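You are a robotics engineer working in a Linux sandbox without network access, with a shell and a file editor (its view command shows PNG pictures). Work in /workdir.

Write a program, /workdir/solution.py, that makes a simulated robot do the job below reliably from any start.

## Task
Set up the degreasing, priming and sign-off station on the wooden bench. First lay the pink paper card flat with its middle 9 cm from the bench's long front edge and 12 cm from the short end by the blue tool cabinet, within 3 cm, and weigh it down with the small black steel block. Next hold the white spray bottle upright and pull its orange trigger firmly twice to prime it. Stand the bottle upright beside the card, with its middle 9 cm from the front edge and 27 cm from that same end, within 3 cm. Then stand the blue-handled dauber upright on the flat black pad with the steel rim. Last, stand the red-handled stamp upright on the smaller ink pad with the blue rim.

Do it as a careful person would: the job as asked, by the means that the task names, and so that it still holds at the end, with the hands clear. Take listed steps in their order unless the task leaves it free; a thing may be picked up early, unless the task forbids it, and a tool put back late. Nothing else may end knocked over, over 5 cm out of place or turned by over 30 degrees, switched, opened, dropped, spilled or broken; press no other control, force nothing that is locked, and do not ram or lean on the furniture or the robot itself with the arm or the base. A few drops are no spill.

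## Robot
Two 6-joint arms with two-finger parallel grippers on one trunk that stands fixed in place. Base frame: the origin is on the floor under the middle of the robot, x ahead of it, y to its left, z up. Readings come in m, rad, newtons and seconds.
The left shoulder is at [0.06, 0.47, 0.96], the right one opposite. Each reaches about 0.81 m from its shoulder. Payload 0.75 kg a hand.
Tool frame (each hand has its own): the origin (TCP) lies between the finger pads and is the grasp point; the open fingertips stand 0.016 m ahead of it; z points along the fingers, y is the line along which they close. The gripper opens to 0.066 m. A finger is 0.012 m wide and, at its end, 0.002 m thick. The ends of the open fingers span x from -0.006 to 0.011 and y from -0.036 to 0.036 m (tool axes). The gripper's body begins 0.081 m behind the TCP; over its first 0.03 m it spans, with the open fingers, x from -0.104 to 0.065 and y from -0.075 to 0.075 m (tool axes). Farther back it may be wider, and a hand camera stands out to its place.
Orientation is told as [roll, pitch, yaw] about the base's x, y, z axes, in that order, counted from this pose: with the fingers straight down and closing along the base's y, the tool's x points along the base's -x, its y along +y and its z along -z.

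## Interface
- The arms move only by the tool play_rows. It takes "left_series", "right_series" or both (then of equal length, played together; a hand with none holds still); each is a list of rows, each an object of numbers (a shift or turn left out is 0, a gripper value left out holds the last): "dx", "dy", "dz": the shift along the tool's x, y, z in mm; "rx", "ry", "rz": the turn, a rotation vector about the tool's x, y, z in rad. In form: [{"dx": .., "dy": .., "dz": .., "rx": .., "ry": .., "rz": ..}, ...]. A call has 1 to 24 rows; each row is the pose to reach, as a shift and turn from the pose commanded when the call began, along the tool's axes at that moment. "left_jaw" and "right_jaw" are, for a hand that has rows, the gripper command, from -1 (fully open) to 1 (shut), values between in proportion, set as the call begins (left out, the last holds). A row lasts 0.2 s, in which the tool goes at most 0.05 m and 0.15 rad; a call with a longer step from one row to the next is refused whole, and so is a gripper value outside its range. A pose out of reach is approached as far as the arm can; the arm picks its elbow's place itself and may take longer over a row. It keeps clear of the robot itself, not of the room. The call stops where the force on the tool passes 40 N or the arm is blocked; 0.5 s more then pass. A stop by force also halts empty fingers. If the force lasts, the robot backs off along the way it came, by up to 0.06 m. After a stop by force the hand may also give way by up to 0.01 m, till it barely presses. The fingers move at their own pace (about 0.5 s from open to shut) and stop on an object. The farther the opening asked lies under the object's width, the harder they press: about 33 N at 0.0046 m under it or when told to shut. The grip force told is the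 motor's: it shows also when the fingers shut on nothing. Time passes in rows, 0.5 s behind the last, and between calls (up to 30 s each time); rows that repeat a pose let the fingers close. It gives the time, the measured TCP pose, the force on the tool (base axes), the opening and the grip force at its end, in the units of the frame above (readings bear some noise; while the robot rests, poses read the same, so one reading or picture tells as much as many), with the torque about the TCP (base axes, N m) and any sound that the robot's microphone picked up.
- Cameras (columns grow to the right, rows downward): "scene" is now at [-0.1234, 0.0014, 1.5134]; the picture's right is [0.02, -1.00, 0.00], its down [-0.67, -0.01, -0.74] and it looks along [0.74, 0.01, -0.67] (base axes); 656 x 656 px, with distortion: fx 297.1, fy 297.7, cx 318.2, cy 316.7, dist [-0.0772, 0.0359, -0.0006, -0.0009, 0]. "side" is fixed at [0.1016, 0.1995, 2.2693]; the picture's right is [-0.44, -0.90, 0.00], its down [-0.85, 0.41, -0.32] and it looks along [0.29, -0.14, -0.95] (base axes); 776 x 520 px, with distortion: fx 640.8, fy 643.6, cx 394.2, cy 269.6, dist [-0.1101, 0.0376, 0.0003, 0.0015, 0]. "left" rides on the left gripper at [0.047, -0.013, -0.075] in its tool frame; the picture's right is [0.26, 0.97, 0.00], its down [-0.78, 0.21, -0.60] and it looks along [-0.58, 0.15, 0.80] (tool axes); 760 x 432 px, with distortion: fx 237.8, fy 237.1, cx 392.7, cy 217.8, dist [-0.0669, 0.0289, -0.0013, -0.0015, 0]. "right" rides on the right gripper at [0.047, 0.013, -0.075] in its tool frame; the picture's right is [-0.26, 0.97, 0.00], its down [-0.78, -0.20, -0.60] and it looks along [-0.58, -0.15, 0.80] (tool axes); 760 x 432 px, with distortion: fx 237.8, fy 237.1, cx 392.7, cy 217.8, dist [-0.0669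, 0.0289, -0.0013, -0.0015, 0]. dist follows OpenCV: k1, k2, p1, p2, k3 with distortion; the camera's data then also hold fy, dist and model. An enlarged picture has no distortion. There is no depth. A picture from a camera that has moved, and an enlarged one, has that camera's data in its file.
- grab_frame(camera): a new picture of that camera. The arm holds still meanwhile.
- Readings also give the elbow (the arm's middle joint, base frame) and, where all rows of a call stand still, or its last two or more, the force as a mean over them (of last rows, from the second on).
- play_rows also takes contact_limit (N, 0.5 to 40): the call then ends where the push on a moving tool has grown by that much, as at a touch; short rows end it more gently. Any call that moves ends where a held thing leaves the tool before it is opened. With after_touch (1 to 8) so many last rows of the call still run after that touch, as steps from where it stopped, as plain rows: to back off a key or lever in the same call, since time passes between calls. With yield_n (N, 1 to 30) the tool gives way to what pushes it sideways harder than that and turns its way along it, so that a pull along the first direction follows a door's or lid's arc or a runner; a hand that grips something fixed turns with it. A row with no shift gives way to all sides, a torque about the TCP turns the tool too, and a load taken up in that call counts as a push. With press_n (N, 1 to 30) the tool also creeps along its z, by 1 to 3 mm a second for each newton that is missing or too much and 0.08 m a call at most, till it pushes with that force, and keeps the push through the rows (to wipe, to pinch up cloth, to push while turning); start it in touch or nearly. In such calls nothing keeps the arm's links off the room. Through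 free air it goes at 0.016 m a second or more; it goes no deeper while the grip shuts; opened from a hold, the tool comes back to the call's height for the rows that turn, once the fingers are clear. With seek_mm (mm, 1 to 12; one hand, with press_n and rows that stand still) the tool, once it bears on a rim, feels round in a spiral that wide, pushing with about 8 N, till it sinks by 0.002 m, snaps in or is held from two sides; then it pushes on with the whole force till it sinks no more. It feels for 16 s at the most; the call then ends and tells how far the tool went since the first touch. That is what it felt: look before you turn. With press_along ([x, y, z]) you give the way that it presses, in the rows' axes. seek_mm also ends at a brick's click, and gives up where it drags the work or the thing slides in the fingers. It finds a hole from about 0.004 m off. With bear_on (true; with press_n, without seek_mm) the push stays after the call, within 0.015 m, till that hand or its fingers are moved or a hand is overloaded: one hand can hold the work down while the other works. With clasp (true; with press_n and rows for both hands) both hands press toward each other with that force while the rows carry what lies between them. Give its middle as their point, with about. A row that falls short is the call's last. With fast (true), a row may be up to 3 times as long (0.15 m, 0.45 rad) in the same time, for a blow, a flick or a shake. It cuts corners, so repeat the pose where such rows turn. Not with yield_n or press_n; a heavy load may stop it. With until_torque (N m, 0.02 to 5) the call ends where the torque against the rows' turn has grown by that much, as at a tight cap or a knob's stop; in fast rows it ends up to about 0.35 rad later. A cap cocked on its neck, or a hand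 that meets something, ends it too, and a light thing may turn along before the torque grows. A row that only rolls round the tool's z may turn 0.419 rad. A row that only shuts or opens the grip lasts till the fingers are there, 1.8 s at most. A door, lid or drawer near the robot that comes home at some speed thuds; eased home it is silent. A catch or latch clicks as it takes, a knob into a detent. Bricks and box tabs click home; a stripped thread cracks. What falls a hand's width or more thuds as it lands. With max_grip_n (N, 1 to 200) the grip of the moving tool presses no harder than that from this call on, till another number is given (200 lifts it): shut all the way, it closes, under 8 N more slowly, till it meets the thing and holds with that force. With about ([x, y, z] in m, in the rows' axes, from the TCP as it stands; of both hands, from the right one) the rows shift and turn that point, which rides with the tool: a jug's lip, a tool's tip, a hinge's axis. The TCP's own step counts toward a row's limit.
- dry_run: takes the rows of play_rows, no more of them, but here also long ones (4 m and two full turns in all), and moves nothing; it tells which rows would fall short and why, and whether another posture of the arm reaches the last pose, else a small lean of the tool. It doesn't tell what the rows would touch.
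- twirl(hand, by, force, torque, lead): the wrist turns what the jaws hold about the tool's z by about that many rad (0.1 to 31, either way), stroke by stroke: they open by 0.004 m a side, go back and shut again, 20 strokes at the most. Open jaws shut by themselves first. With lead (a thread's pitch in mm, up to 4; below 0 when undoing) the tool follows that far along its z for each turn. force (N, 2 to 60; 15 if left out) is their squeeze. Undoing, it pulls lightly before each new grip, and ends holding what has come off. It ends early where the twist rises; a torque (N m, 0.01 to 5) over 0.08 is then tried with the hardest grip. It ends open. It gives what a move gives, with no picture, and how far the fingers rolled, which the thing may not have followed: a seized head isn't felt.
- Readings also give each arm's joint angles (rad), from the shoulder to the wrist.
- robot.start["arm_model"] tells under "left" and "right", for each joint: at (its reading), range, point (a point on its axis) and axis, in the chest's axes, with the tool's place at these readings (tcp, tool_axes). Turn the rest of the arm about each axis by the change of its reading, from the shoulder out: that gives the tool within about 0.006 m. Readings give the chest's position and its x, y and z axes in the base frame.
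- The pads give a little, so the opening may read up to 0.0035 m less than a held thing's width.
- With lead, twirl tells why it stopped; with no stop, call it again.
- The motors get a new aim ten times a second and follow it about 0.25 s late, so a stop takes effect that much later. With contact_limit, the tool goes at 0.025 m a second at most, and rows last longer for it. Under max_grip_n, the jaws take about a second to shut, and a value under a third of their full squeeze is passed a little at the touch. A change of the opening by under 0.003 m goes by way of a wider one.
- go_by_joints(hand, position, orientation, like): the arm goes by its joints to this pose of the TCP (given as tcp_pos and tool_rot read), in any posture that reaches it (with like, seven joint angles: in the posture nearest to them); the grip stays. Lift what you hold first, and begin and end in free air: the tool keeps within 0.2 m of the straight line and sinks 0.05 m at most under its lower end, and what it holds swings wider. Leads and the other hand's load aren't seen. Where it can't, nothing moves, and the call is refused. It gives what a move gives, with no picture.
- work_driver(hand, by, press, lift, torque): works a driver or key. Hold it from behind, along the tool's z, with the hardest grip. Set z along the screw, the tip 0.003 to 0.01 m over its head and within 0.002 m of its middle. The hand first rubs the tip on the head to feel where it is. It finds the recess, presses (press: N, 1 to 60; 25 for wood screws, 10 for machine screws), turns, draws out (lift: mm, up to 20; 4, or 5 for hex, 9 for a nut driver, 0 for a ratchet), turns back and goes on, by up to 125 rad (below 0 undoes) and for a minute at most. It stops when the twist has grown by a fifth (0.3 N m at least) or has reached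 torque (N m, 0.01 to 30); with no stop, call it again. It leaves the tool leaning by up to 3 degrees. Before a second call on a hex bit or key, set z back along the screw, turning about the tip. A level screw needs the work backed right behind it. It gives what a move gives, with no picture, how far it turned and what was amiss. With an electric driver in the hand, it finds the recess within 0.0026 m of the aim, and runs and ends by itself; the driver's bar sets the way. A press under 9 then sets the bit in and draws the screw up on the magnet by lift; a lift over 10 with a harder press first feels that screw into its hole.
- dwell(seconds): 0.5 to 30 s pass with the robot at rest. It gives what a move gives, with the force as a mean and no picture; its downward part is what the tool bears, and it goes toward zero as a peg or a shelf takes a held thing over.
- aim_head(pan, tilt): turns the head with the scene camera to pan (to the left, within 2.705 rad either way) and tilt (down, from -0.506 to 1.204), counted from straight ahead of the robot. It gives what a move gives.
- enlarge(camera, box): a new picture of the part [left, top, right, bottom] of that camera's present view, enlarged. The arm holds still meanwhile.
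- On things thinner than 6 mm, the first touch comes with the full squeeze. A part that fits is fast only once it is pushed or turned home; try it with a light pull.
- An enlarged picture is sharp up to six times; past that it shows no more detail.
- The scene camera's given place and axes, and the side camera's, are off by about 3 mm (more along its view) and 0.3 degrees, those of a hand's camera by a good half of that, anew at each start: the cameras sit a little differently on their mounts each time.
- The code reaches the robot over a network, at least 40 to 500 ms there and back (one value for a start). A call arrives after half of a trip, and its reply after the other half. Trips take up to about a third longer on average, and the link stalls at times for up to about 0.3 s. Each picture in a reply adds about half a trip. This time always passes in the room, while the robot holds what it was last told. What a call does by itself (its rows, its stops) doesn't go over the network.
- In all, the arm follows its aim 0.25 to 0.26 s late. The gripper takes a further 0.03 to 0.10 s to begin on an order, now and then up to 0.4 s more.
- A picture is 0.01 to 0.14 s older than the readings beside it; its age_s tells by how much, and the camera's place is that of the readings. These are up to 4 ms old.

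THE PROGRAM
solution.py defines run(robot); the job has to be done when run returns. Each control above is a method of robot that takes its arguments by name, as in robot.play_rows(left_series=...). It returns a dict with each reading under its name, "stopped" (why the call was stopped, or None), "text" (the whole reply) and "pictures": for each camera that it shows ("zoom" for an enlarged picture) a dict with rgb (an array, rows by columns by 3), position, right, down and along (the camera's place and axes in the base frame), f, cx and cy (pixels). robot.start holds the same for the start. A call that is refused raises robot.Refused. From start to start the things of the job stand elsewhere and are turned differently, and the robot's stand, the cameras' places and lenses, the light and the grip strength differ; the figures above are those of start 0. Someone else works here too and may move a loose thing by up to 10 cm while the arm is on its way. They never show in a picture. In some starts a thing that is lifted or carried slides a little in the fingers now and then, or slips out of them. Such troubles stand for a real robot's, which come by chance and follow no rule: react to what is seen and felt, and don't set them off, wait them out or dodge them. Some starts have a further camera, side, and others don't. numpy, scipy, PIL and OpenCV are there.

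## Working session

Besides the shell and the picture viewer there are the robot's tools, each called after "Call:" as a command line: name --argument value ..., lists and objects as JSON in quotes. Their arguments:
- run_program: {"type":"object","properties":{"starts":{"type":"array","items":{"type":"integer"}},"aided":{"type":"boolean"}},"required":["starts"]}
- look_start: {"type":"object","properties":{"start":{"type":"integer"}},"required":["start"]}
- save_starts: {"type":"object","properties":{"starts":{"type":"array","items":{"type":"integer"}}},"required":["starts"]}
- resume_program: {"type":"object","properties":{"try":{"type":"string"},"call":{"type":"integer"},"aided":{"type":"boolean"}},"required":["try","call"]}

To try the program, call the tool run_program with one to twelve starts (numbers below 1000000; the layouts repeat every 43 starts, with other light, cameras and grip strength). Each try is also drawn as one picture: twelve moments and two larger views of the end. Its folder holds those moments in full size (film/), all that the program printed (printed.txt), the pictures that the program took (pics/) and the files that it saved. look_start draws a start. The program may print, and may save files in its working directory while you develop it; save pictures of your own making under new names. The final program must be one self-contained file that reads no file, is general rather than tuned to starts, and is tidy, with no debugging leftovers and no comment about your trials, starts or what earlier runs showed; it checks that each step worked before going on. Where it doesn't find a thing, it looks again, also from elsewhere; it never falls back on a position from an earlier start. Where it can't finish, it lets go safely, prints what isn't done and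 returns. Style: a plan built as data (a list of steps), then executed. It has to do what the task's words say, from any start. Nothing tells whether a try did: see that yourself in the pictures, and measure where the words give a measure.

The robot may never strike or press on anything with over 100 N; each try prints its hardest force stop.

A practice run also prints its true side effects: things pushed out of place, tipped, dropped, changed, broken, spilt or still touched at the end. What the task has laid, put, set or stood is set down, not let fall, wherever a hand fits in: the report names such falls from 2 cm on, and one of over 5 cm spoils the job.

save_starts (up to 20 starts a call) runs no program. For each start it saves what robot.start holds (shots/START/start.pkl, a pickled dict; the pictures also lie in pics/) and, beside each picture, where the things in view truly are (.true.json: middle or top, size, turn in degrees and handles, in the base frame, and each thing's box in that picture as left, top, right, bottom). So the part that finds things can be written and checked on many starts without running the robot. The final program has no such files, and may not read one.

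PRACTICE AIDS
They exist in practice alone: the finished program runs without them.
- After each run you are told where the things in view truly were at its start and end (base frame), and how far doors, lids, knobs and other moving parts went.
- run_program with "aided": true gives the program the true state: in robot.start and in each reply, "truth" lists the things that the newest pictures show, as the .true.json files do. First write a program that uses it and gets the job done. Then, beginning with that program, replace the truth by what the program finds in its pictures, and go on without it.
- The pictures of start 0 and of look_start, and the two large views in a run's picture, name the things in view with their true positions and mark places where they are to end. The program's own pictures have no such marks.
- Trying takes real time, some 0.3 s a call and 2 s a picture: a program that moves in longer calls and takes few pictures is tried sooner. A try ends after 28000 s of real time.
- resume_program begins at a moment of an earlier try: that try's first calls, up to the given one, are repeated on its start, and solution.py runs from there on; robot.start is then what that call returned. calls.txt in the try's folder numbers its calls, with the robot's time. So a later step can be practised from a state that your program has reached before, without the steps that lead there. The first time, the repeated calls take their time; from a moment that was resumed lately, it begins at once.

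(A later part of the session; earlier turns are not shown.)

```bash
cd /workdir; cat dev/p4_arm.py
```

```text
# ---------------------------------------------------------------- arms

OPEN = 0.066
FINGERTIP = np.array([0.003, 0.0, 0.016])
# Cross-sections of a finger: z, x from, x to, thickness.
FINGER_SECTIONS = (0.016, -0.002, 0.008, 0.002), (-0.037, -0.017, 0.028, 0.027), (-0.075, -0.024, 0.034, 0.032)
# Spheres that bound the hand: x, y, z, radius. A finger's y counts from its pad.
FINGER_SPHERES = np.array(
    [(0.003, 0.002, 0.013, 0.003), (0.003, 0.0045, 0.004, 0.005)]
    + [(x, r, z, r) for z, r, xs in ((-0.008, 0.006, (-0.002, 0.009)), (-0.022, 0.008, (-0.005, 0.014)),
                                     (-0.038, 0.011, (-0.007, 0.018)), (-0.058, 0.012, (-0.011, 0.004, 0.02)))
       for x in xs])
HAND_SPHERES = np.array(
    [(x, y, -0.09, 0.022) for x in (-0.012, 0.018) for y in (-0.06, -0.03, 0.0, 0.03, 0.06)]
    + [(0.049, y, -0.083, 0.018) for y in (-0.013, 0.013)]
    + [(-0.088, 0, -0.125, 0.036), (-0.045, 0, -0.12, 0.022)]
    + [(0, 0, -0.125, 0.032), (0, 0, -0.16, 0.035), (0, 0, -0.2, 0.042)])


def finger_spheres(gap):
    one = FINGER_SPHERES + [0, gap / 2, 0, 0]
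    return np.vstack([one, one * [1, -1, 1, 1]])


def finger_hulls(gap):
    return [np.vstack([corners((low, high), (side * gap / 2, side * (gap / 2 + thickness)), (z,))
                       for z, low, high, thickness in FINGER_SECTIONS]) for side in (1, -1)]


def tool_turn(heading, tilt, camera_on_top):
    """The fingers lean `tilt` from straight down toward `heading` and close along a level line."""
    return turn(UP * heading) @ turn([0, -tilt, 0]) @ FINGERS_DOWN @ turn(UP * np.pi * camera_on_top)


def between(start, end, step=0.004):
    """Poses along the straight line from start to end, both included."""
    twist = start.twist_to(end)
    count = int(max(length(twist[:3]), 0.2 * length(twist[3:])) / step) + 2
    return [start.nudged(twist * share) for share in np.linspace(0, 1, count)]


class Link:
    """The robot's controls, its latest readings, and the number of clicks that it has heard."""

    def __init__(self, robot):
        self.robot, self.readings, self.clicks = robot, robot.start, 0

    def call(self, control, **arguments):
        try:
            reply = getattr(self.robot, control)(**arguments)
        except self.robot.Refused as refusal:
            raise Trouble(f"{control} was refused: {refusal}") from refusal
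        if "left_tcp_pos" in reply:
            self.readings = reply
        self.clicks += str(reply.get("heard")).count("click")
        return reply

    def picture(self, camera, box=None):
        if box is None:
            return View(self.call("grab_frame", camera=camera)["pictures"][camera])
        return View(self.call("enlarge", camera=camera, box=box)["pictures"]["zoom"])


class Arm:
    """One arm. Its joints and poses are the true ones: the readings, put right by what its camera has shown."""
    LOW = np.array([-0.9, -0.75, 0.5, -2.6, 0.22, -2.96])
    HIGH = np.array([1.7, 1.15, 2.4, 2.6, 1.85, 2.96])
    FRICTION_LAG = np.array([3, 14, 8, 5, 4, 4.5]) * 0.001
    GIVE = np.array([0.0, 5.5, 6, 20, 12, 0.0]) * 0.001
    REST = np.array([-0.3, -0.6, 1.85, 0.0, 1.6, 0.0])

    def __init__(self, link, side):
        self.link, self.side = link, side
        self.mirror = np.diag([1.0, -1.0 if side == "left" else 1.0, 1.0])
        start = link.readings
        model = start["arm_model"][side]
        _, shoulder, _, elbow, _, wrist, _ = np.array(model["point"])
        self.shoulder = shoulder + start["chest position"]
        self.upper, self.fore = length(elbow - shoulder), length(wrist - elbow)
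        self.hand = length(model["tcp"] - wrist)
        self.crook = np.arccos(unit(elbow - shoulder) @ unit(wrist - elbow)) - model["at"][3]
        self.mount = self.read_pose().inverse() * View(start["pictures"][side]).pose
        self.error = np.zeros(9)
        self.error_spread = np.diag(np.repeat([0.012, 0.04, 0.006], 3) ** 2)
        self.command, self.slack = self.joints, np.zeros(6)
        self.last_fix = None
        self.wood = WOOD_TINT * 230
        self.held, self.grip, self.held_gap = None, None, 0.0

    # Kinematics. The left arm is the mirror image of the right one.

    def chain(self, joints):
        """Elbow, wrist and tool places from the shoulder, and the tool's axes, for one or many sets of joints."""
        q = np.atleast_2d(joints)
        forearm = Rotation.from_euler("ZY", np.c_[q[:, 0], q[:, 1] + q[:, 2]])
        elbow = Rotation.from_euler("ZY", np.c_[q[:, 0], q[:, 1] - self.crook]).apply(UP * self.upper)
        wrist = elbow + forearm.apply(UP * self.fore)
        axes = (forearm * Rotation.from_euler("ZYZ", q[:, 3:])).as_matrix()
        tcp = wrist + axes[:, :, 2] * self.hand
        return elbow @ self.mirror, wrist @ self.mirror, tcp @ self.mirror, self.mirror @ axes @ self.mirror

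    def bare_pose(self, joints):
        _, _, tcp, axes = self.chain(joints)
        return Pose(self.shoulder + tcp[0], axes[0])

    def bare_joints(self, *poses):
        axes = self.mirror @ np.array([pose.R for pose in poses]) @ self.mirror
        wrist = (np.array([pose.p for pose in poses]) - self.shoulder) @ self.mirror - self.hand * axes[:, :, 2]
        reach = length(wrist)
        bend = np.arccos(np.clip((reach ** 2 - self.upper ** 2 - self.fore ** 2) / (2 * self.upper * self.fore), -1, 1))
        heading = np.arctan2(wrist[:, 1], wrist[:, 0])
        lean = (np.arccos(wrist[:, 2] / reach)
                - np.arctan2(self.fore * np.sin(bend), self.upper + self.fore * np.cos(bend)))
        w = Rotation.from_euler("ZY", np.c_[heading, lean + bend]).inv().as_matrix() @ axes
        return np.c_[heading, lean + self.crook, bend - self.crook, np.arctan2(w[:, 1, 2], w[:, 0, 2]),
                     np.arccos(np.clip(w[:, 2, 2], -1, 1)), np.arctan2(w[:, 2, 1], -w[:, 2, 0])]

    def pose_at(self, joints):
        return self.bare_pose(joints).shifted(self.error[6:])

    def joints_for(self, poses):
        return self.bare_joints(*(pose.shifted(-self.error[6:]) for pose in poses))

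    def rates(self, joints):
        """The tool's twist for a turn of each joint."""
        here = self.bare_pose(joints)
        return np.array([here.twist_to(self.bare_pose(joints + step)) for step in np.eye(6) * 1e-4]).T / 1e-4

    def leeway(self, joints):
        """How far the joints are from the ends of their ranges."""
        read = joints - self.error[:6]
        return np.minimum(read - self.LOW, self.HIGH - read).min(-1)

    def trace(self, poses, leeway=-0.05):
        """The joints for a chain of poses, or None if the arm cannot follow it."""
        path = self.joints_for(poses)
        smooth = len(path) < 2 or np.abs(np.diff(path, axis=0)).max() < 0.5
        return path if smooth and self.leeway(path).min() > leeway else None

    def outward(self, poses, lean):
        """The poses, moved outward where needed so that the upper arm, now at `lean`, never rises under a load."""
        joints = self.joints_for(poses)
        wrists = self.chain(joints)[1]
        slant = np.maximum.accumulate(np.maximum(joints[:, 1], lean)) - self.crook
        drop = self.upper * np.cos(slant) - wrists[:, 2]
        reach = self.upper * np.sin(slant) + np.sqrt(np.maximum(self.fore ** 2 - drop ** 2, 0))
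        shifts = wrists * [1, 1, 0] * (reach / length(wrists[:, :2]) - 1)[:, None]
        return [pose.shifted(shift) for pose, shift in zip(poses, shifts)]

    def spheres(self, joints, extra=np.empty((0, 4))):
        """Middles and radii of spheres about the links, the hand and `extra` ones in the tool's frame."""
        elbow, wrist, tcp, axes = self.chain(joints)
        on_tool = np.vstack([HAND_SPHERES, extra])
        upper = elbow[:, None] * np.linspace(0.4, 0.8, 3)[:, None]
        fore = elbow[:, None] + (wrist - elbow)[:, None] * np.linspace(0, 0.85, 6)[:, None]
        middles = np.concatenate([upper, fore, tcp[:, None] + on_tool[:, :3] @ axes.transpose(0, 2, 1)], axis=1)
        return middles + self.shoulder + self.error[6:], np.r_[np.full(9, 0.048), on_tool[:, 3]]

    # Readings.

    def read_pose(self):
        readings = self.link.readings
        axes = Rotation.from_euler("xyz", readings[f"{self.side}_tool_rot"]).as_matrix() @ FINGERS_DOWN
        return Pose(np.array(readings[f"{self.side}_tcp_pos"]), axes)

    @property
    def joints(self):
        return self.bare_joints(self.read_pose())[0] + self.error[:6]

    @property
    def pose(self):
        return self.pose_at(self.joints)

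    @property
    def gap(self):
        return max(self.link.readings[f"{self.side}_finger_gap"], 0.0)

    @property
    def sag(self):
        """By how much the joints' aims lead them, apart from friction: this is what bears a load."""
        return self.command - self.slack - (self.joints - self.error[:6])

    def bearing(self, weight):
        """The sag with which the arm bears this weight where it is now."""
        return weight * self.GIVE * self.rates(self.joints)[2]

    def track_load(self):
        """Keeps the held thing's pose up to date, and makes sure that it is still there."""
        thing = self.held
        if thing:
            thing.pose = self.pose * self.grip.inverse()
            if self.gap < 0.4 * self.held_gap:
                self.held = None
                raise Trouble(f"the {thing.name} slipped out of the hand")

    def picture(self):
        """A picture from the hand, placed where the hand is thought to be."""
        view = self.link.picture(self.side)
        read = view.pose * self.mount.inverse()
        self.link.readings = {**self.link.readings, f"{self.side}_tcp_pos": read.p,
                              f"{self.side}_tool_rot": Rotation.from_matrix(read.R @ FINGERS_DOWN).as_euler("xyz")}
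        view.pose, view.wood = self.pose * self.mount, self.wood
        return view.covered([self.pose.apply(hull) for hull in finger_hulls(self.gap)])

    def look(self, grain, clutter):
        """A picture from the hand at its true place, or None if the bench's grain cannot be matched in it.

        `clutter` are the hulls of things that may hide the bench.
        """
        view, joints, expected = self.picture(), self.joints, self.pose
        bare = view.covered(clutter)
        bare.balance_on(grain.bench)
        view.wood = self.wood = bare.wood
        matched = grain.match(bare, expected)
        if matched is None:
            return None
        found, covariance = matched
        travel = np.minimum(np.abs(joints - self.last_fix), 1.0) if self.last_fix is not None else np.zeros(6)
        spread = self.error_spread + np.diag(np.r_[(0.002 + 0.006 * travel) * [1, 1, 1, 2, 2, 2], [0.001] * 3] ** 2)
        rates = np.c_[self.rates(joints), np.eye(6, 3)]
        gain = spread @ rates.T @ np.linalg.inv(rates @ spread @ rates.T + covariance)
        self.error = self.error + gain @ expected.twist_to(found)
        self.error_spread, self.last_fix = spread - gain @ rates @ spread, joints
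        self.track_load()
        return view.placed(self.pose * self.mount)

    # Moves.

    def play(self, path, speed=0.2, sag=None, **options):
        """Follows a path of joints from where the arm is. Gives the reason if it was stopped, else None.

        The aims lead the joints by their friction and by the present sag, which changes to `sag` if that is given.
        """
        path = np.vstack([self.joints, path]) - self.error[:6]
        _, _, tcp, axes = self.chain(path)
        turned = Rotation.from_matrix(axes[1:] @ axes[:-1].transpose(0, 2, 1)).magnitude()
        rows_needed = np.max([length(np.diff(tcp, axis=0)) / (0.2 * speed), turned / min(0.12, speed),
                              np.abs(np.diff(path, axis=0)).max(1) / 0.2], axis=0)
        progress = np.r_[0, np.cumsum(rows_needed + 1e-6)]
        count = max(int(progress[-1]) + 1, 2 if sag is None else 6)
        steps = np.array([np.interp(np.linspace(0, progress[-1], count + 1)[1:], progress, joint) for joint in path.T]).T
        for chunk in np.array_split(steps, (count + 23) // 24):
            previous, origin = self.joints - self.error[:6], self.bare_pose(self.command).inverse()
            rows = []
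            for step, lead in zip(chunk, np.linspace(self.sag, self.sag if sag is None else sag, len(chunk) + 1)[1:]):
                self.slack = np.clip(self.slack + 6 * (step - previous), -self.FRICTION_LAG, self.FRICTION_LAG)
                self.command, previous = step + lead + self.slack, step
                row = origin * self.bare_pose(self.command)
                rows.append(dict(zip(("dx", "dy", "dz", "rx", "ry", "rz"),
                                     np.r_[row.p * 1000, turn_vector(row.R)].tolist())))
            reply = self.link.call("play_rows", **{f"{self.side}_series": rows}, **options)
            reason = reply["stopped"] or next((key for key in reply if "out of reach" in key), None)
            if reason:
                self.command, self.slack = self.joints - self.error[:6], np.zeros(6)
            self.track_load()
            if reason:
                return reason
        return None

    def follow(self, path, speed=0.2, **options):
        reason = self.play(path, speed, **options)
        if reason:
            raise Trouble(f"the {self.side} arm was stopped: {reason}")

    def line_to(self, pose):
        path = self.trace(between(self.pose, pose), leeway=-0.08)
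        if path is None:
            raise Trouble(f"the {self.side} arm cannot go straight there")
        return path[1:]

    def move(self, pose, speed=0.06, **options):
        self.follow(self.line_to(pose), speed, **options)

    def settle(self, pose, within, blocked_at=0.03):
        """Goes straight to the pose and corrects until it is that near. Backs off if it falls far short."""
        start, sag = self.pose, self.sag
        for _ in range(4):
            self.move(pose)
            miss = length(self.pose.p - pose.p)
            if miss < within:
                return
            if miss > blocked_at:
                self.move(start, sag=sag)
                raise Trouble(f"something is in the way of the {self.side} hand")

    def stay(self, rows=1, **options):
        self.link.call("play_rows", **{f"{self.side}_series": [{}] * rows}, **options)

    def set_gap(self, gap):
        self.stay(**{f"{self.side}_jaw": 1 - 2 * gap / OPEN})
```

```bash
cd /workdir; cat dev/p5_room.py
```

```text
# ---------------------------------------------------------------- the room

GOOD_FIT = 0.42
FREE_MARGIN = 0.025


class Room:
    """What is known of the bench and of the things on it, and where that leaves the arms free to go."""

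    def __init__(self, robot):
        self.link = Link(robot)
        self.arms = {side: Arm(self.link, side) for side in ("left", "right")}
        self.things = make_things()
        self.head = View(robot.start["pictures"]["scene"])
        self.bench, self.grain = None, None
        self.fixed = [("trunk", Block.spanning(Pose(np.zeros(3)), *TRUNK))]
        self.random = np.random.default_rng(1)
        self.finished, self.setbacks, self.pulls = [], 0, 0

    def other(self, arm):
        return self.arms["left" if arm.side == "right" else "right"]

    def holder(self, thing):
        return next((arm for arm in self.arms.values() if arm.held is thing), None)

    def known(self, *but):
        """The things whose places are known."""
        return [thing for thing in self.things.values() if thing.pose is not None and thing not in but]

    def loose(self, *but):
        return [thing for thing in self.known(*but) if not self.holder(thing)]

    def obstacles(self, *but):
        """Names and boxes of all that is in the room, apart from the arms."""
        return self.fixed + [(thing.name, block) for thing in self.known(*but) for block in thing.blocks()]

    # Looking.

    def zoom(self, points):
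        """An enlarged picture of these points from the head, with the arms marked as hiding what is behind them."""
        pixels = self.head.project(points)
        half = np.clip(np.ptp(pixels, axis=0).max() / 2, 54, 320)
        middle = np.clip((pixels.min(0) + pixels.max(0)) / 2, half, np.array(self.head.rgb.shape[1::-1]) - half)
        view = self.link.picture("scene", [int(edge) for edge in (*(middle - half), *(middle + half))])
        for arm in self.arms.values():
            self.hide(view, arm)
        if self.bench:
            view.balance_on(self.bench)
        return view

    @staticmethod
    def hide(view, arm):
        middles, radii = arm.spheres(arm.joints, finger_spheres(arm.gap))
        depths = (middles[0] - view.pose.p) @ view.pose.R[:, 2]
        for pixel, radius, depth in zip(view.project(middles[0]), radii + 0.012, depths):
            if depth > radius:
                cv2.circle(view.hidden, pixel.astype(int).tolist(), int(view.focal[0] * radius / depth), 1, -1)

    def zoom_on_bench(self, start=0.0, end=0.88):
        return self.zoom(self.bench.apply(corners((-0.02, 0.3), (start - 0.01, end), (0.0,))))

    def zoom_on(self, thing):
        return self.zoom(thing.pose.apply(thing.points * 1.2))

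    def find_bench(self):
        for pan, tilt in (None, None), (0.0, 0.75), (-0.2, 0.85), (0.2, 0.65):
            if pan is not None:
                self.link.call("aim_head", pan=pan, tilt=tilt)
                self.head = self.link.picture("scene")
            try:
                return find_bench(self.zoom(corners(*WORK_SPACE)))
            except Trouble:
                continue
        raise Trouble("the bench was not found")

    def survey(self):
        """Draws both arms back, then finds the bench, maps its grain and finds the things."""
        for arm in self.arms.values():
            arm.follow([np.r_[arm.joints[0], arm.REST[1:]], arm.REST])
        self.bench = self.find_bench()
        self.fixed += [(name, Block.spanning(self.bench, *ranges)) for name, ranges in FURNISHINGS.items()]
        self.grain = GrainMap(self.bench)
        self.take_stock()

    def take_stock(self):
        """Finds all loose things anew from the head. What it does not show there counts as not found."""
        overview = self.zoom_on_bench()
        close_views = [self.zoom_on_bench(start, start + 0.3) for start in (0.0, 0.29, 0.58)]
        for view in (*close_views, overview):
            self.grain.add(view)
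        for thing in self.loose():
            thing.pose = upright([*thing.pose.p[:2], self.support(thing, thing.pose.p)], thing.pose.yaw)
        missing = [thing for thing in self.things.values()
                   if not self.holder(thing) and (thing.pose is None or not self.recheck(overview, thing))]
        for thing in missing:
            thing.pose = None
        for thing in missing:
            self.update(thing, self.search(overview, thing))
        for view in close_views:
            self.review(view)

    def support(self, thing, place):
        """The height of whatever the thing would stand on at this place."""
        tops = [other.height for other in self.loose(thing)
                if other.flat and not thing.flat and other.blocks()[0].distance(np.r_[place[:2], other.pose.p[2]]) < 1e-3]
        return self.bench.p[2] + max(tops, default=0.0)

    def search(self, view, thing, near=None):
        """The best sighting of the thing anywhere in the picture, or near a place; None if there is none."""
        others = self.known(thing)
        sightings = []
        for place in spot(view, thing, self.bench, others, 0.0, near):
            guess = upright([*place[:2], self.support(thing, place)], 0.0)
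            sighting = fit_thing(view, thing, guess, self.bench, others, any_turn=True)
            x, y, _ = self.bench.inverse().apply(sighting.pose.p)
            if 0 < x < OVEN_FRONT - 0.015 and y > 0 and sighting.in_view > 0.3:
                sightings.append(sighting)
        best = max(sightings, key=lambda sighting: sighting.fit * np.sqrt(sighting.in_view), default=None)
        return best if best and best.fit > 0.7 * GOOD_FIT else None

    @staticmethod
    def update(thing, sighting):
        if sighting:
            thing.pose = sighting.pose
        return bool(sighting)

    def recheck(self, view, thing):
        """Puts the thing's place right from the picture. Tells whether the picture showed the thing."""
        sighting = fit_thing(view, thing, thing.pose, self.bench, self.known(thing))
        if sighting.in_view < 0.35:
            return False
        if sighting.fit < GOOD_FIT:
            elsewhere = self.search(view, thing, near=thing.pose.p)
            sighting = elsewhere if elsewhere and elsewhere.fit > max(GOOD_FIT, sighting.fit + 0.15) else None
        return self.update(thing, sighting)

    def review(self, view):
        """Rechecks the things that the picture frames, and gives the names of those that it showed."""
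        framed = [thing for thing in self.loose()
                  if view.sample(thing.pose.apply(thing.points)[None])[1].mean() > 0.7]
        return [thing.name for thing in framed if self.recheck(view, thing)]

    def look(self, arm):
        """A picture from this hand, which also tells where the hand truly is; None if it does not."""
        return arm.look(self.grain, [hull for thing in self.known() for hull in thing.hulls()])

    def look_at(self, arm, thing):
        """Looks from the hand, and tells whether the picture showed the thing, whose place it puts right."""
        view = self.look(arm)
        return view is not None and self.recheck(view, thing)

    def scout(self, thing):
        """Looks for a thing that the head does not show from the hands, high over the bench."""
        for along, heading in itertools.product((0.15, 0.4, 0.65), (0.0, 0.7, -0.7)):
            if thing.pose is not None:
                return
            vantage = Pose(self.bench.apply([0.03, along - 0.15 * heading, 0.33]), tool_turn(heading, 0.9, True))
            arm = min(self.arms.values(), key=lambda arm: length(arm.shoulder - vantage.p) + 9 * bool(arm.held))
            joints = arm.trace([vantage], 0.0)
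            if joints is not None and self.clearance(arm, joints, OPEN)[0] > FREE_MARGIN:
                arm.set_gap(OPEN)
                self.travel(arm, joints[0])
                self.update(thing, self.search(self.look(arm) or arm.picture(), thing))
                self.park(arm)
        if thing.pose is None:
            raise Trouble(f"the {thing.name} was not found")

    # Keeping clear.

    def clearance(self, arm, joints, gap, near=(), moved=None):
        """How far the arm keeps from everything at each set of joints.

        The fingers may come close to what `near` names. `moved` is a thing that will have left its present place.
        """
        middles, radii = arm.spheres(joints, finger_spheres(gap))
        body = len(radii) - 2 * len(FINGER_SPHERES)
        radii[:body] += 0.005
        clear = np.full(len(middles), np.inf)
        for name, block in self.obstacles(moved, arm.held):
            part = slice(body if name in near else None)
            clear = np.minimum(clear, (block.distance(middles[:, part]) - radii[part]).min(1))
        other = self.other(arm)
        if np.abs(other.joints - other.REST).max() > 0.2:
            theirs, their_radii = other.spheres(other.joints, finger_spheres(other.gap))
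            apart = length(middles[:, :, None] - theirs[0]) - radii[:, None] - their_radii
            clear = np.minimum(clear, apart.min((1, 2)))
        return clear

    def route(self, arm, goal):
        """A free way for the empty hand to these joints, found by growing a tree from each end."""
        start, weights = arm.joints, np.array([0.5, 0.5, 0.4, 0.15, 0.2, 0.08])
        ends = np.array([start, goal])
        end_clearances = np.minimum(self.clearance(arm, ends, arm.gap) - 0.003, FREE_MARGIN)

        def is_free(a, b):
            path = np.linspace(a, b, int(length((b - a) * weights) / 0.012) + 2)
            from_ends = length((path[:, None] - ends) * weights)
            needed = np.minimum((end_clearances + 0.15 * from_ends).min(1), FREE_MARGIN)
            return (self.clearance(arm, path, arm.gap) > needed).all()

        def branch(tree, index):
            return [] if index is None else branch(tree, tree[index][1]) + [tree[index][0]]

        def nearest(tree, joints):
            return int(np.argmin([length((node - joints) * weights) for node, _ in tree]))

        trees, path = ([(start, None)], [(goal, None)]), [start, goal] if is_free(start, goal) else None
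        for count in range(0 if path else 600):
            tree, far_tree = trees[count % 2], trees[1 - count % 2]
            aim = np.clip(ends[self.random.integers(2)] + self.random.normal(size=6) * [0.4, 0.5, 0.4, 0.7, 0.5, 0.7],
                          arm.LOW + 0.1, arm.HIGH - 0.1)
            index = nearest(tree, aim)
            stride = aim - tree[index][0]
            node = tree[index][0] + stride * min(1.0, self.random.uniform(0.04, 0.25) / length(stride * weights))
            if is_free(tree[index][0], node):
                tree.append((node, index))
                far_index = nearest(far_tree, node)
                if is_free(node, far_tree[far_index][0]):
                    path = branch(tree, len(tree) - 1) + branch(far_tree, far_index)[::-1]
                    path = path[::-1] if count % 2 else path
                    break
        if path is None:
            raise Trouble(f"no free way was found for the {arm.side} arm")
        path = np.vstack([np.linspace(a, b, 8) for a, b in zip(path, path[1:])])
        for _ in range(40 if len(path) > 8 else 0):
            i, j = np.sort(self.random.choice(len(path), 2, replace=False))
            if is_free(path[i], path[j]):
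                path[i:j + 1] = np.linspace(path[i], path[j], j - i + 1)
        return path[1:]

    def travel(self, arm, goal):
        if np.abs(arm.joints - goal).max() > 0.06:
            arm.follow(self.route(arm, goal))

    def park(self, arm):
        self.travel(arm, arm.REST)
```

```bash
cd /workdir; cat dev/p6_handle.py
```

```text
# ---------------------------------------------------------------- planning a move

STAND_OFF = Pose(np.array([0.0, 0.0, -0.06]))
UNDERFOOT = ("bench", "card")
ALL_ROUND = tuple(range(0, 360, 15))


@dataclass
class Hold:
    """How a thing is held, and how high it is carried.

    The fingers meet it at `height` on its axis, or `spots` beside that, with the TCP `depth` short of the axis.
    They come from one of the `headings` and `tilts`, in degrees. `weight` is given for a thing that bends the arm.
    """
    height: float
    depth: float
    width: float
    tilts: tuple
    headings: tuple
    lifts: tuple = (0.02, 0.045, 0.1)
    cameras_on_top: tuple = (False, True)
    spots: tuple = (0.0,)
    weight: float = 0.0

    def grips(self):
        """Poses of the tool in the thing's frame."""
        turns = [tool_turn(np.radians(heading), np.radians(tilt), on_top)
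                 for heading, tilt, on_top in itertools.product(self.headings, self.tilts, self.cameras_on_top)]
        return [Pose(np.array([0, spot, self.height]) - axes @ [FINGERTIP[0], 0, self.depth], axes)
                for axes in turns for spot in self.spots]

    @property
    def opening(self):
        return min(self.width + 0.032, OPEN)


HOLDS = {
    "card": Hold(0.006, 0.016, 0.004, (30,), ALL_ROUND, (0.0,), (False,), (0.0, -0.016, 0.016)),
    "block": Hold(0.015, 0.006, 0.03, (0, 15, 30, 45), (0, 180)),
    "ink pad": Hold(0.008, 0.011, 0.06, (0, 15, 30), (0, 180)),
    "stamp": Hold(0.066, 0.002, 0.026, (15, 30, 45, 60, 75), ALL_ROUND),
    "dauber": Hold(0.062, 0.002, 0.022, (15, 30, 45, 60), ALL_ROUND),
    "bottle": Hold(0.194, 0.004, 0.027, (80, 90), (-30, -20, -10, 0, 10, 20, 30, 172, 180, 188), (0.024, 0.042),
                   (True,), weight=6.0),
}


@dataclass
class Move:
    """Which arm takes a thing in which grip, where it is to be left, and the joints that bring it above there."""
    arm: Arm
    grip: Pose
    goal: Pose
    path: np.ndarray = None


def comfort(room, arm, tools, gap, near=(), moved=None, weight=0.0):
    """How well the arm can work at each of these tool poses, about 1 at best; minus infinity where it cannot."""
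    at, before = arm.joints_for(tools), arm.joints_for([tool * STAND_OFF for tool in tools])
    leeway = np.minimum(arm.leeway(at), arm.leeway(before))
    able = (leeway > 0.03) & (np.abs(at - before).max(1) < 1.0)
    clear = np.zeros(len(tools))
    if able.any():
        clear[able] = np.minimum(room.clearance(arm, at[able], gap, (*near, *UNDERFOOT), moved),
                                 room.clearance(arm, before[able], gap, near, moved))
    looking_down = -np.array([tool.R[2] for tool in tools]) @ arm.mount.R[:, 2]
    strain = ramp(at[:, 2], 1.2, 0.7) * (0.1 + 0.2 * weight)
    score = 0.5 * ramp(clear, 0, 0.03) + 0.25 * ramp(leeway, 0, 0.3) + 0.25 * ramp(looking_down, 0.2, 0.85) - strain
    return np.where(able & (clear > 0.003) & (looking_down > 0.2), score, -np.inf)


def keeps_clear(clearances, margin):
    """Whether a way with these clearances keeps its margin, as far as its two ends allow."""
    widening = 0.001 * np.arange(len(clearances)) - 0.002
    needed = np.minimum(clearances[0] + widening, (clearances[-1] + widening)[::-1])
    return (clearances > np.minimum(needed, margin)).all()


def elbow_room(room, thing, pose):
    """How far the thing at this pose is from the others that stand as high, and from the furnishings."""
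    others = [other.foot() for other in room.known(thing)
              if other.name not in UNDERFOOT and other.pose.p[2] + other.height > pose.p[2] + 0.003]
    others += [block for name, block in room.fixed if name in ("oven", "jug", "cup")]
    return min(thing.foot(pose).spacing(other) for other in others)


def free_ways(room, thing, goal, lift):
    """Chains of poses that take the thing at this height over the bench to above the goal, touching nothing."""
    level = max(room.support(thing, thing.pose.p), goal.p[2]) + lift
    first, last = (upright([*pose.p[:2], level], pose.yaw) for pose in (thing.pose, goal))
    blocks = [block for name, block in room.obstacles(thing) if name not in UNDERFOOT]
    half_way = first.nudged(first.twist_to(last) / 2)
    aside = unit(np.cross(UP, last.p - first.p + [1e-6, 0, 0]))
    ways = []
    for detour in (0, 0.015, -0.015, 0.03, -0.03, 0.06, -0.06, 0.1, -0.1):
        via = half_way.shifted(aside * detour)
        if len(ways) < 2 and (not detour or room.bench.inverse().apply(via.p)[:2].min() > 0.035):
            poses = between(first, via, 0.008) + between(via, last, 0.008)[1:]
            skin = np.array([pose.apply(thing.skin) for pose in poses])
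            close = [block for block in blocks if block.distance(skin[:, 0]).min() < 2 * thing.radius + thing.height + 0.02]
            clearances = np.min([block.distance(skin).min(1) for block in close] + [np.ones(len(poses))], axis=0)
            if keeps_clear(clearances, 0.006 if lift == 0 else 0.012):
                ways.append(poses)
    return ways


def path_along(room, thing, move, way):
    """The joints with which the move's arm takes the thing along this way; None if it cannot."""
    arm, hold = move.arm, HOLDS[thing.name]
    tools = [pose * move.grip for pose in way]
    if hold.weight:
        wanted, tools = tools[-1], arm.outward(tools, arm.joints_for([thing.pose * move.grip])[0, 1])
        if length(tools[-1].p - wanted.p) > 0.006:
            return None
    path = arm.trace(tools, 0.0)
    if path is None:
        return None
    clearances = room.clearance(arm, path, hold.opening, UNDERFOOT, thing)
    return path if clearances.min() > 0 and keeps_clear(clearances, 0.012) else None


def choose_move(room, thing, goals, arms=None, grips=None):
    """The best way to take the thing to one of the goals, which are (pose, liking) pairs."""
    hold, holder = HOLDS[thing.name], room.holder(thing)
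    arms, grips = ([holder], [holder.grip]) if holder else (arms or room.arms.values(), grips or hold.grips())
    goals = [(goal, liking) for goal, liking in goals if elbow_room(room, thing, goal) > 0.004]
    likings = np.array([liking - 0.06 * length(thing.pose.twist_to(goal)[3:]) for goal, liking in goals])
    choices = []
    for arm in arms if goals else ():
        taking = (np.ones(1) if holder else
                  comfort(room, arm, [thing.pose * grip for grip in grips], hold.opening, [thing.name], None, hold.weight))
        taking += room.random.normal(size=len(grips)) * min(0.08 * room.setbacks, 0.2)
        for index in np.argsort(-taking)[:60]:
            if np.isfinite(taking[index]):
                tools = [goal * grips[index] for goal, _ in goals]
                leaving = comfort(room, arm, tools, hold.opening, (), thing, hold.weight)
                scores = np.minimum(leaving, taking[index]) + (leaving + taking[index]) / 2 + likings
                choices += [(score, number, Move(arm, grips[index], goals[number][0]))
                            for number, score in enumerate(scores) if np.isfinite(score)]
    choices.sort(key=lambda choice: -choice[0])
    for lift in hold.lifts:
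        ways, tried = {}, 0
        for _, number, move in choices:
            if number not in ways and len(ways) < 40:
                ways[number] = free_ways(room, thing, move.goal, lift)
            for way in ways.get(number, []) if tried < 150 else ():
                move.path, tried = path_along(room, thing, move, way), tried + 1
                if move.path is not None:
                    return move
    raise Trouble(f"no way was found to move the {thing.name}")


def goals_about(place, yaws, shifts=(), cost=12.0):
    """Goals at this place and at these distances round it, liked the less the farther off they are."""
    offsets = [np.zeros(3)] + [turn(UP * angle)[:, 0] * shift for shift in shifts for angle in np.arange(8) * np.pi / 4]
    return [(upright(place + offset, yaw), -cost * length(offset)) for offset in offsets for yaw in yaws]


# ---------------------------------------------------------------- picking up and setting down

def reach_for(room, thing, move, clear_by=0.0):
    """Brings the open hand to its grip. Tells False, with the hand still clear, if the thing has been moved."""
    arm, gap, planned = move.arm, HOLDS[thing.name].opening, thing.pose
    room.park(room.other(arm))
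    far = arm.joints_for([thing.pose * move.grip * Pose(STAND_OFF.p * share) for share in (2.0, 1.5, 1.0)])
    usable = (arm.leeway(far) > 0) & (np.abs(far - far[-1]).max(1) < 1.0)
    if abs(arm.gap - gap) > 0.004:
        arm.set_gap(gap)
    room.travel(arm, far[np.argmax(np.minimum(room.clearance(arm, far, gap), 0.04) * usable)])
    for share, within, blocked_at in (0.9, 0.007, 0.03), (0.35, 0.002, 0.02), (clear_by, 0.002, 0.008):
        if not room.look_at(arm, thing):
            raise Trouble(f"the {arm.side} hand does not see the {thing.name}")
        change = planned.twist_to(thing.pose)
        if length(change[:3]) > 0.015 or length(change[3:]) > 0.35:
            return False
        arm.settle(thing.pose * move.grip * Pose(STAND_OFF.p * share), within, blocked_at)
    return True


def approach(room, thing, choose, clear_by=0.0):
    """Brings a hand to the thing as `choose()` says, anew if the thing gets moved, and gives that Move."""
    for _ in range(4):
        move = choose()
        if reach_for(room, thing, move, clear_by):
            return move
    raise Trouble(f"the {thing.name} does not stay in its place")


def pick_up(room, thing, choose):
    """Grips the thing and lifts it, unless it is held already, and gives the Move that takes it on from there."""
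    if room.holder(thing):
        return choose()
    hold, move = HOLDS[thing.name], approach(room, thing, choose)
    arm, thing.home = move.arm, thing.home or thing.pose
    arm.set_gap(0.0)
    if abs(arm.gap - hold.width) > 0.008:
        arm.set_gap(hold.opening)
        raise Trouble(f"the grip on the {thing.name} failed")
    in_hand = arm.pose.inverse() * thing.pose
    arm.grip = in_hand.shifted([0, -in_hand.apply(UP * hold.height)[1], 0]).inverse()
    arm.held, arm.held_gap = thing, arm.gap
    lifted = between(arm.pose, arm.pose.shifted(UP * hold.lifts[0]))
    if hold.weight:
        arm.follow(arm.joints_for(arm.outward(lifted, arm.joints[1])), 0.04, sag=arm.sag + arm.bearing(hold.weight))
    else:
        arm.move(lifted[-1])
    return choose_move(room, thing, [(move.goal, 0.0)])


def carry(move):
    move.arm.follow(move.path, 0.1)


def set_down(room, arm, goal=None):
    """Lowers the held thing until it stands, at the goal or else right below, then lets go and draws back."""
    thing, hold = arm.held, HOLDS[arm.held.name]
    if goal is None:
        goal = upright([*thing.pose.p[:2], room.support(thing, thing.pose.p)], thing.pose.yaw)
    else:
        arm.settle(goal.shifted(UP * 0.008) * arm.grip, 0.003)
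    sag = arm.sag - arm.bearing(hold.weight)
    arm.move(goal.shifted(UP * -0.004) * arm.grip, 0.025, sag=sag)
    thing.pose, arm.held = upright([*thing.pose.p[:2], goal.p[2]], thing.pose.yaw), None
    arm.set_gap(hold.opening)
    arm.move(arm.pose * STAND_OFF, sag=sag)
    if not room.look_at(arm, thing):
        room.park(arm)
        room.take_stock()


def shift(room, thing, choose):
    """Takes the thing to the goal that `choose()` picks."""
    move = pick_up(room, thing, choose)
    carry(move)
    if HOLDS[thing.name].weight:
        set_down(room, move.arm)
    else:
        room.look(move.arm)
        set_down(room, move.arm, move.goal)


def set_aside(room, thing, kept_free=()):
    """Takes the thing to the nearest roomy spot that is clear of these boxes."""
    spots = level_grid(room.bench, np.arange(0.04, 0.29, 0.02), np.arange(0.04, 0.8, 0.02)).reshape(-1, 3)
    goals = []
    for place in spots[length(spots - thing.pose.p) < 0.3]:
        goal = upright(place, thing.pose.yaw)
        foot = thing.foot(goal)
        spacing = min(elbow_room(room, thing, goal), *(foot.spacing(block) for block in (*kept_free, room.things["card"].foot())))
        if spacing > 0.015 and room.bench.inverse().apply(goal.apply(thing.points))[:, :2].min() > 0.0:
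            goals.append((goal, 15 * min(spacing, 0.045) - 3 * length(place - thing.pose.p)))
    goals = sorted(goals, key=lambda goal: -goal[1])[:16]
    goals += [(goal.nudged(np.r_[0, 0, 0, UP * angle]), liking - 0.1) for goal, liking in goals for angle in (-0.5, 0.5)]
    shift(room, thing, lambda: choose_move(room, thing, goals))


def make_way(room, thing, choose, *spared):
    """Sets aside as few things as it takes for `choose()` to find a way to move the thing."""
    movable = [other for other in room.loose(thing, *spared, *room.finished)
               if other.name in ("stamp", "dauber", "block", "ink pad") and length(other.pose.p - thing.pose.p) < 0.4]
    for blockers in (some for count in range(4) for some in itertools.combinations(movable, count)):
        poses = [blocker.pose for blocker in blockers]
        try:
            for blocker in blockers:
                blocker.pose = None
            move = choose()
        except Trouble:
            continue
        finally:
            for blocker, pose in zip(blockers, poses):
                blocker.pose = pose
        swept = [thing.foot(move.arm.pose_at(joints) * move.grip.inverse()) for joints in move.path[::3]]
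        for blocker in blockers:
            set_aside(room, blocker, [*swept, thing.foot(move.goal), *kept_for_later(room)])
        return
    raise Trouble(f"no way was found to move the {thing.name}")


def kept_for_later(room):
    """Boxes round the bottle's way to its place and round the ink pad's own place."""
    bottle, pad = room.things["bottle"], room.things["ink pad"]
    goal = upright(room.bench.apply([*BOTTLE_PLACE, 0]), bottle.pose.yaw)
    return [bottle.foot(pose) for pose in between(bottle.pose, goal, 0.04)] + [pad.foot(pad.home)]
```

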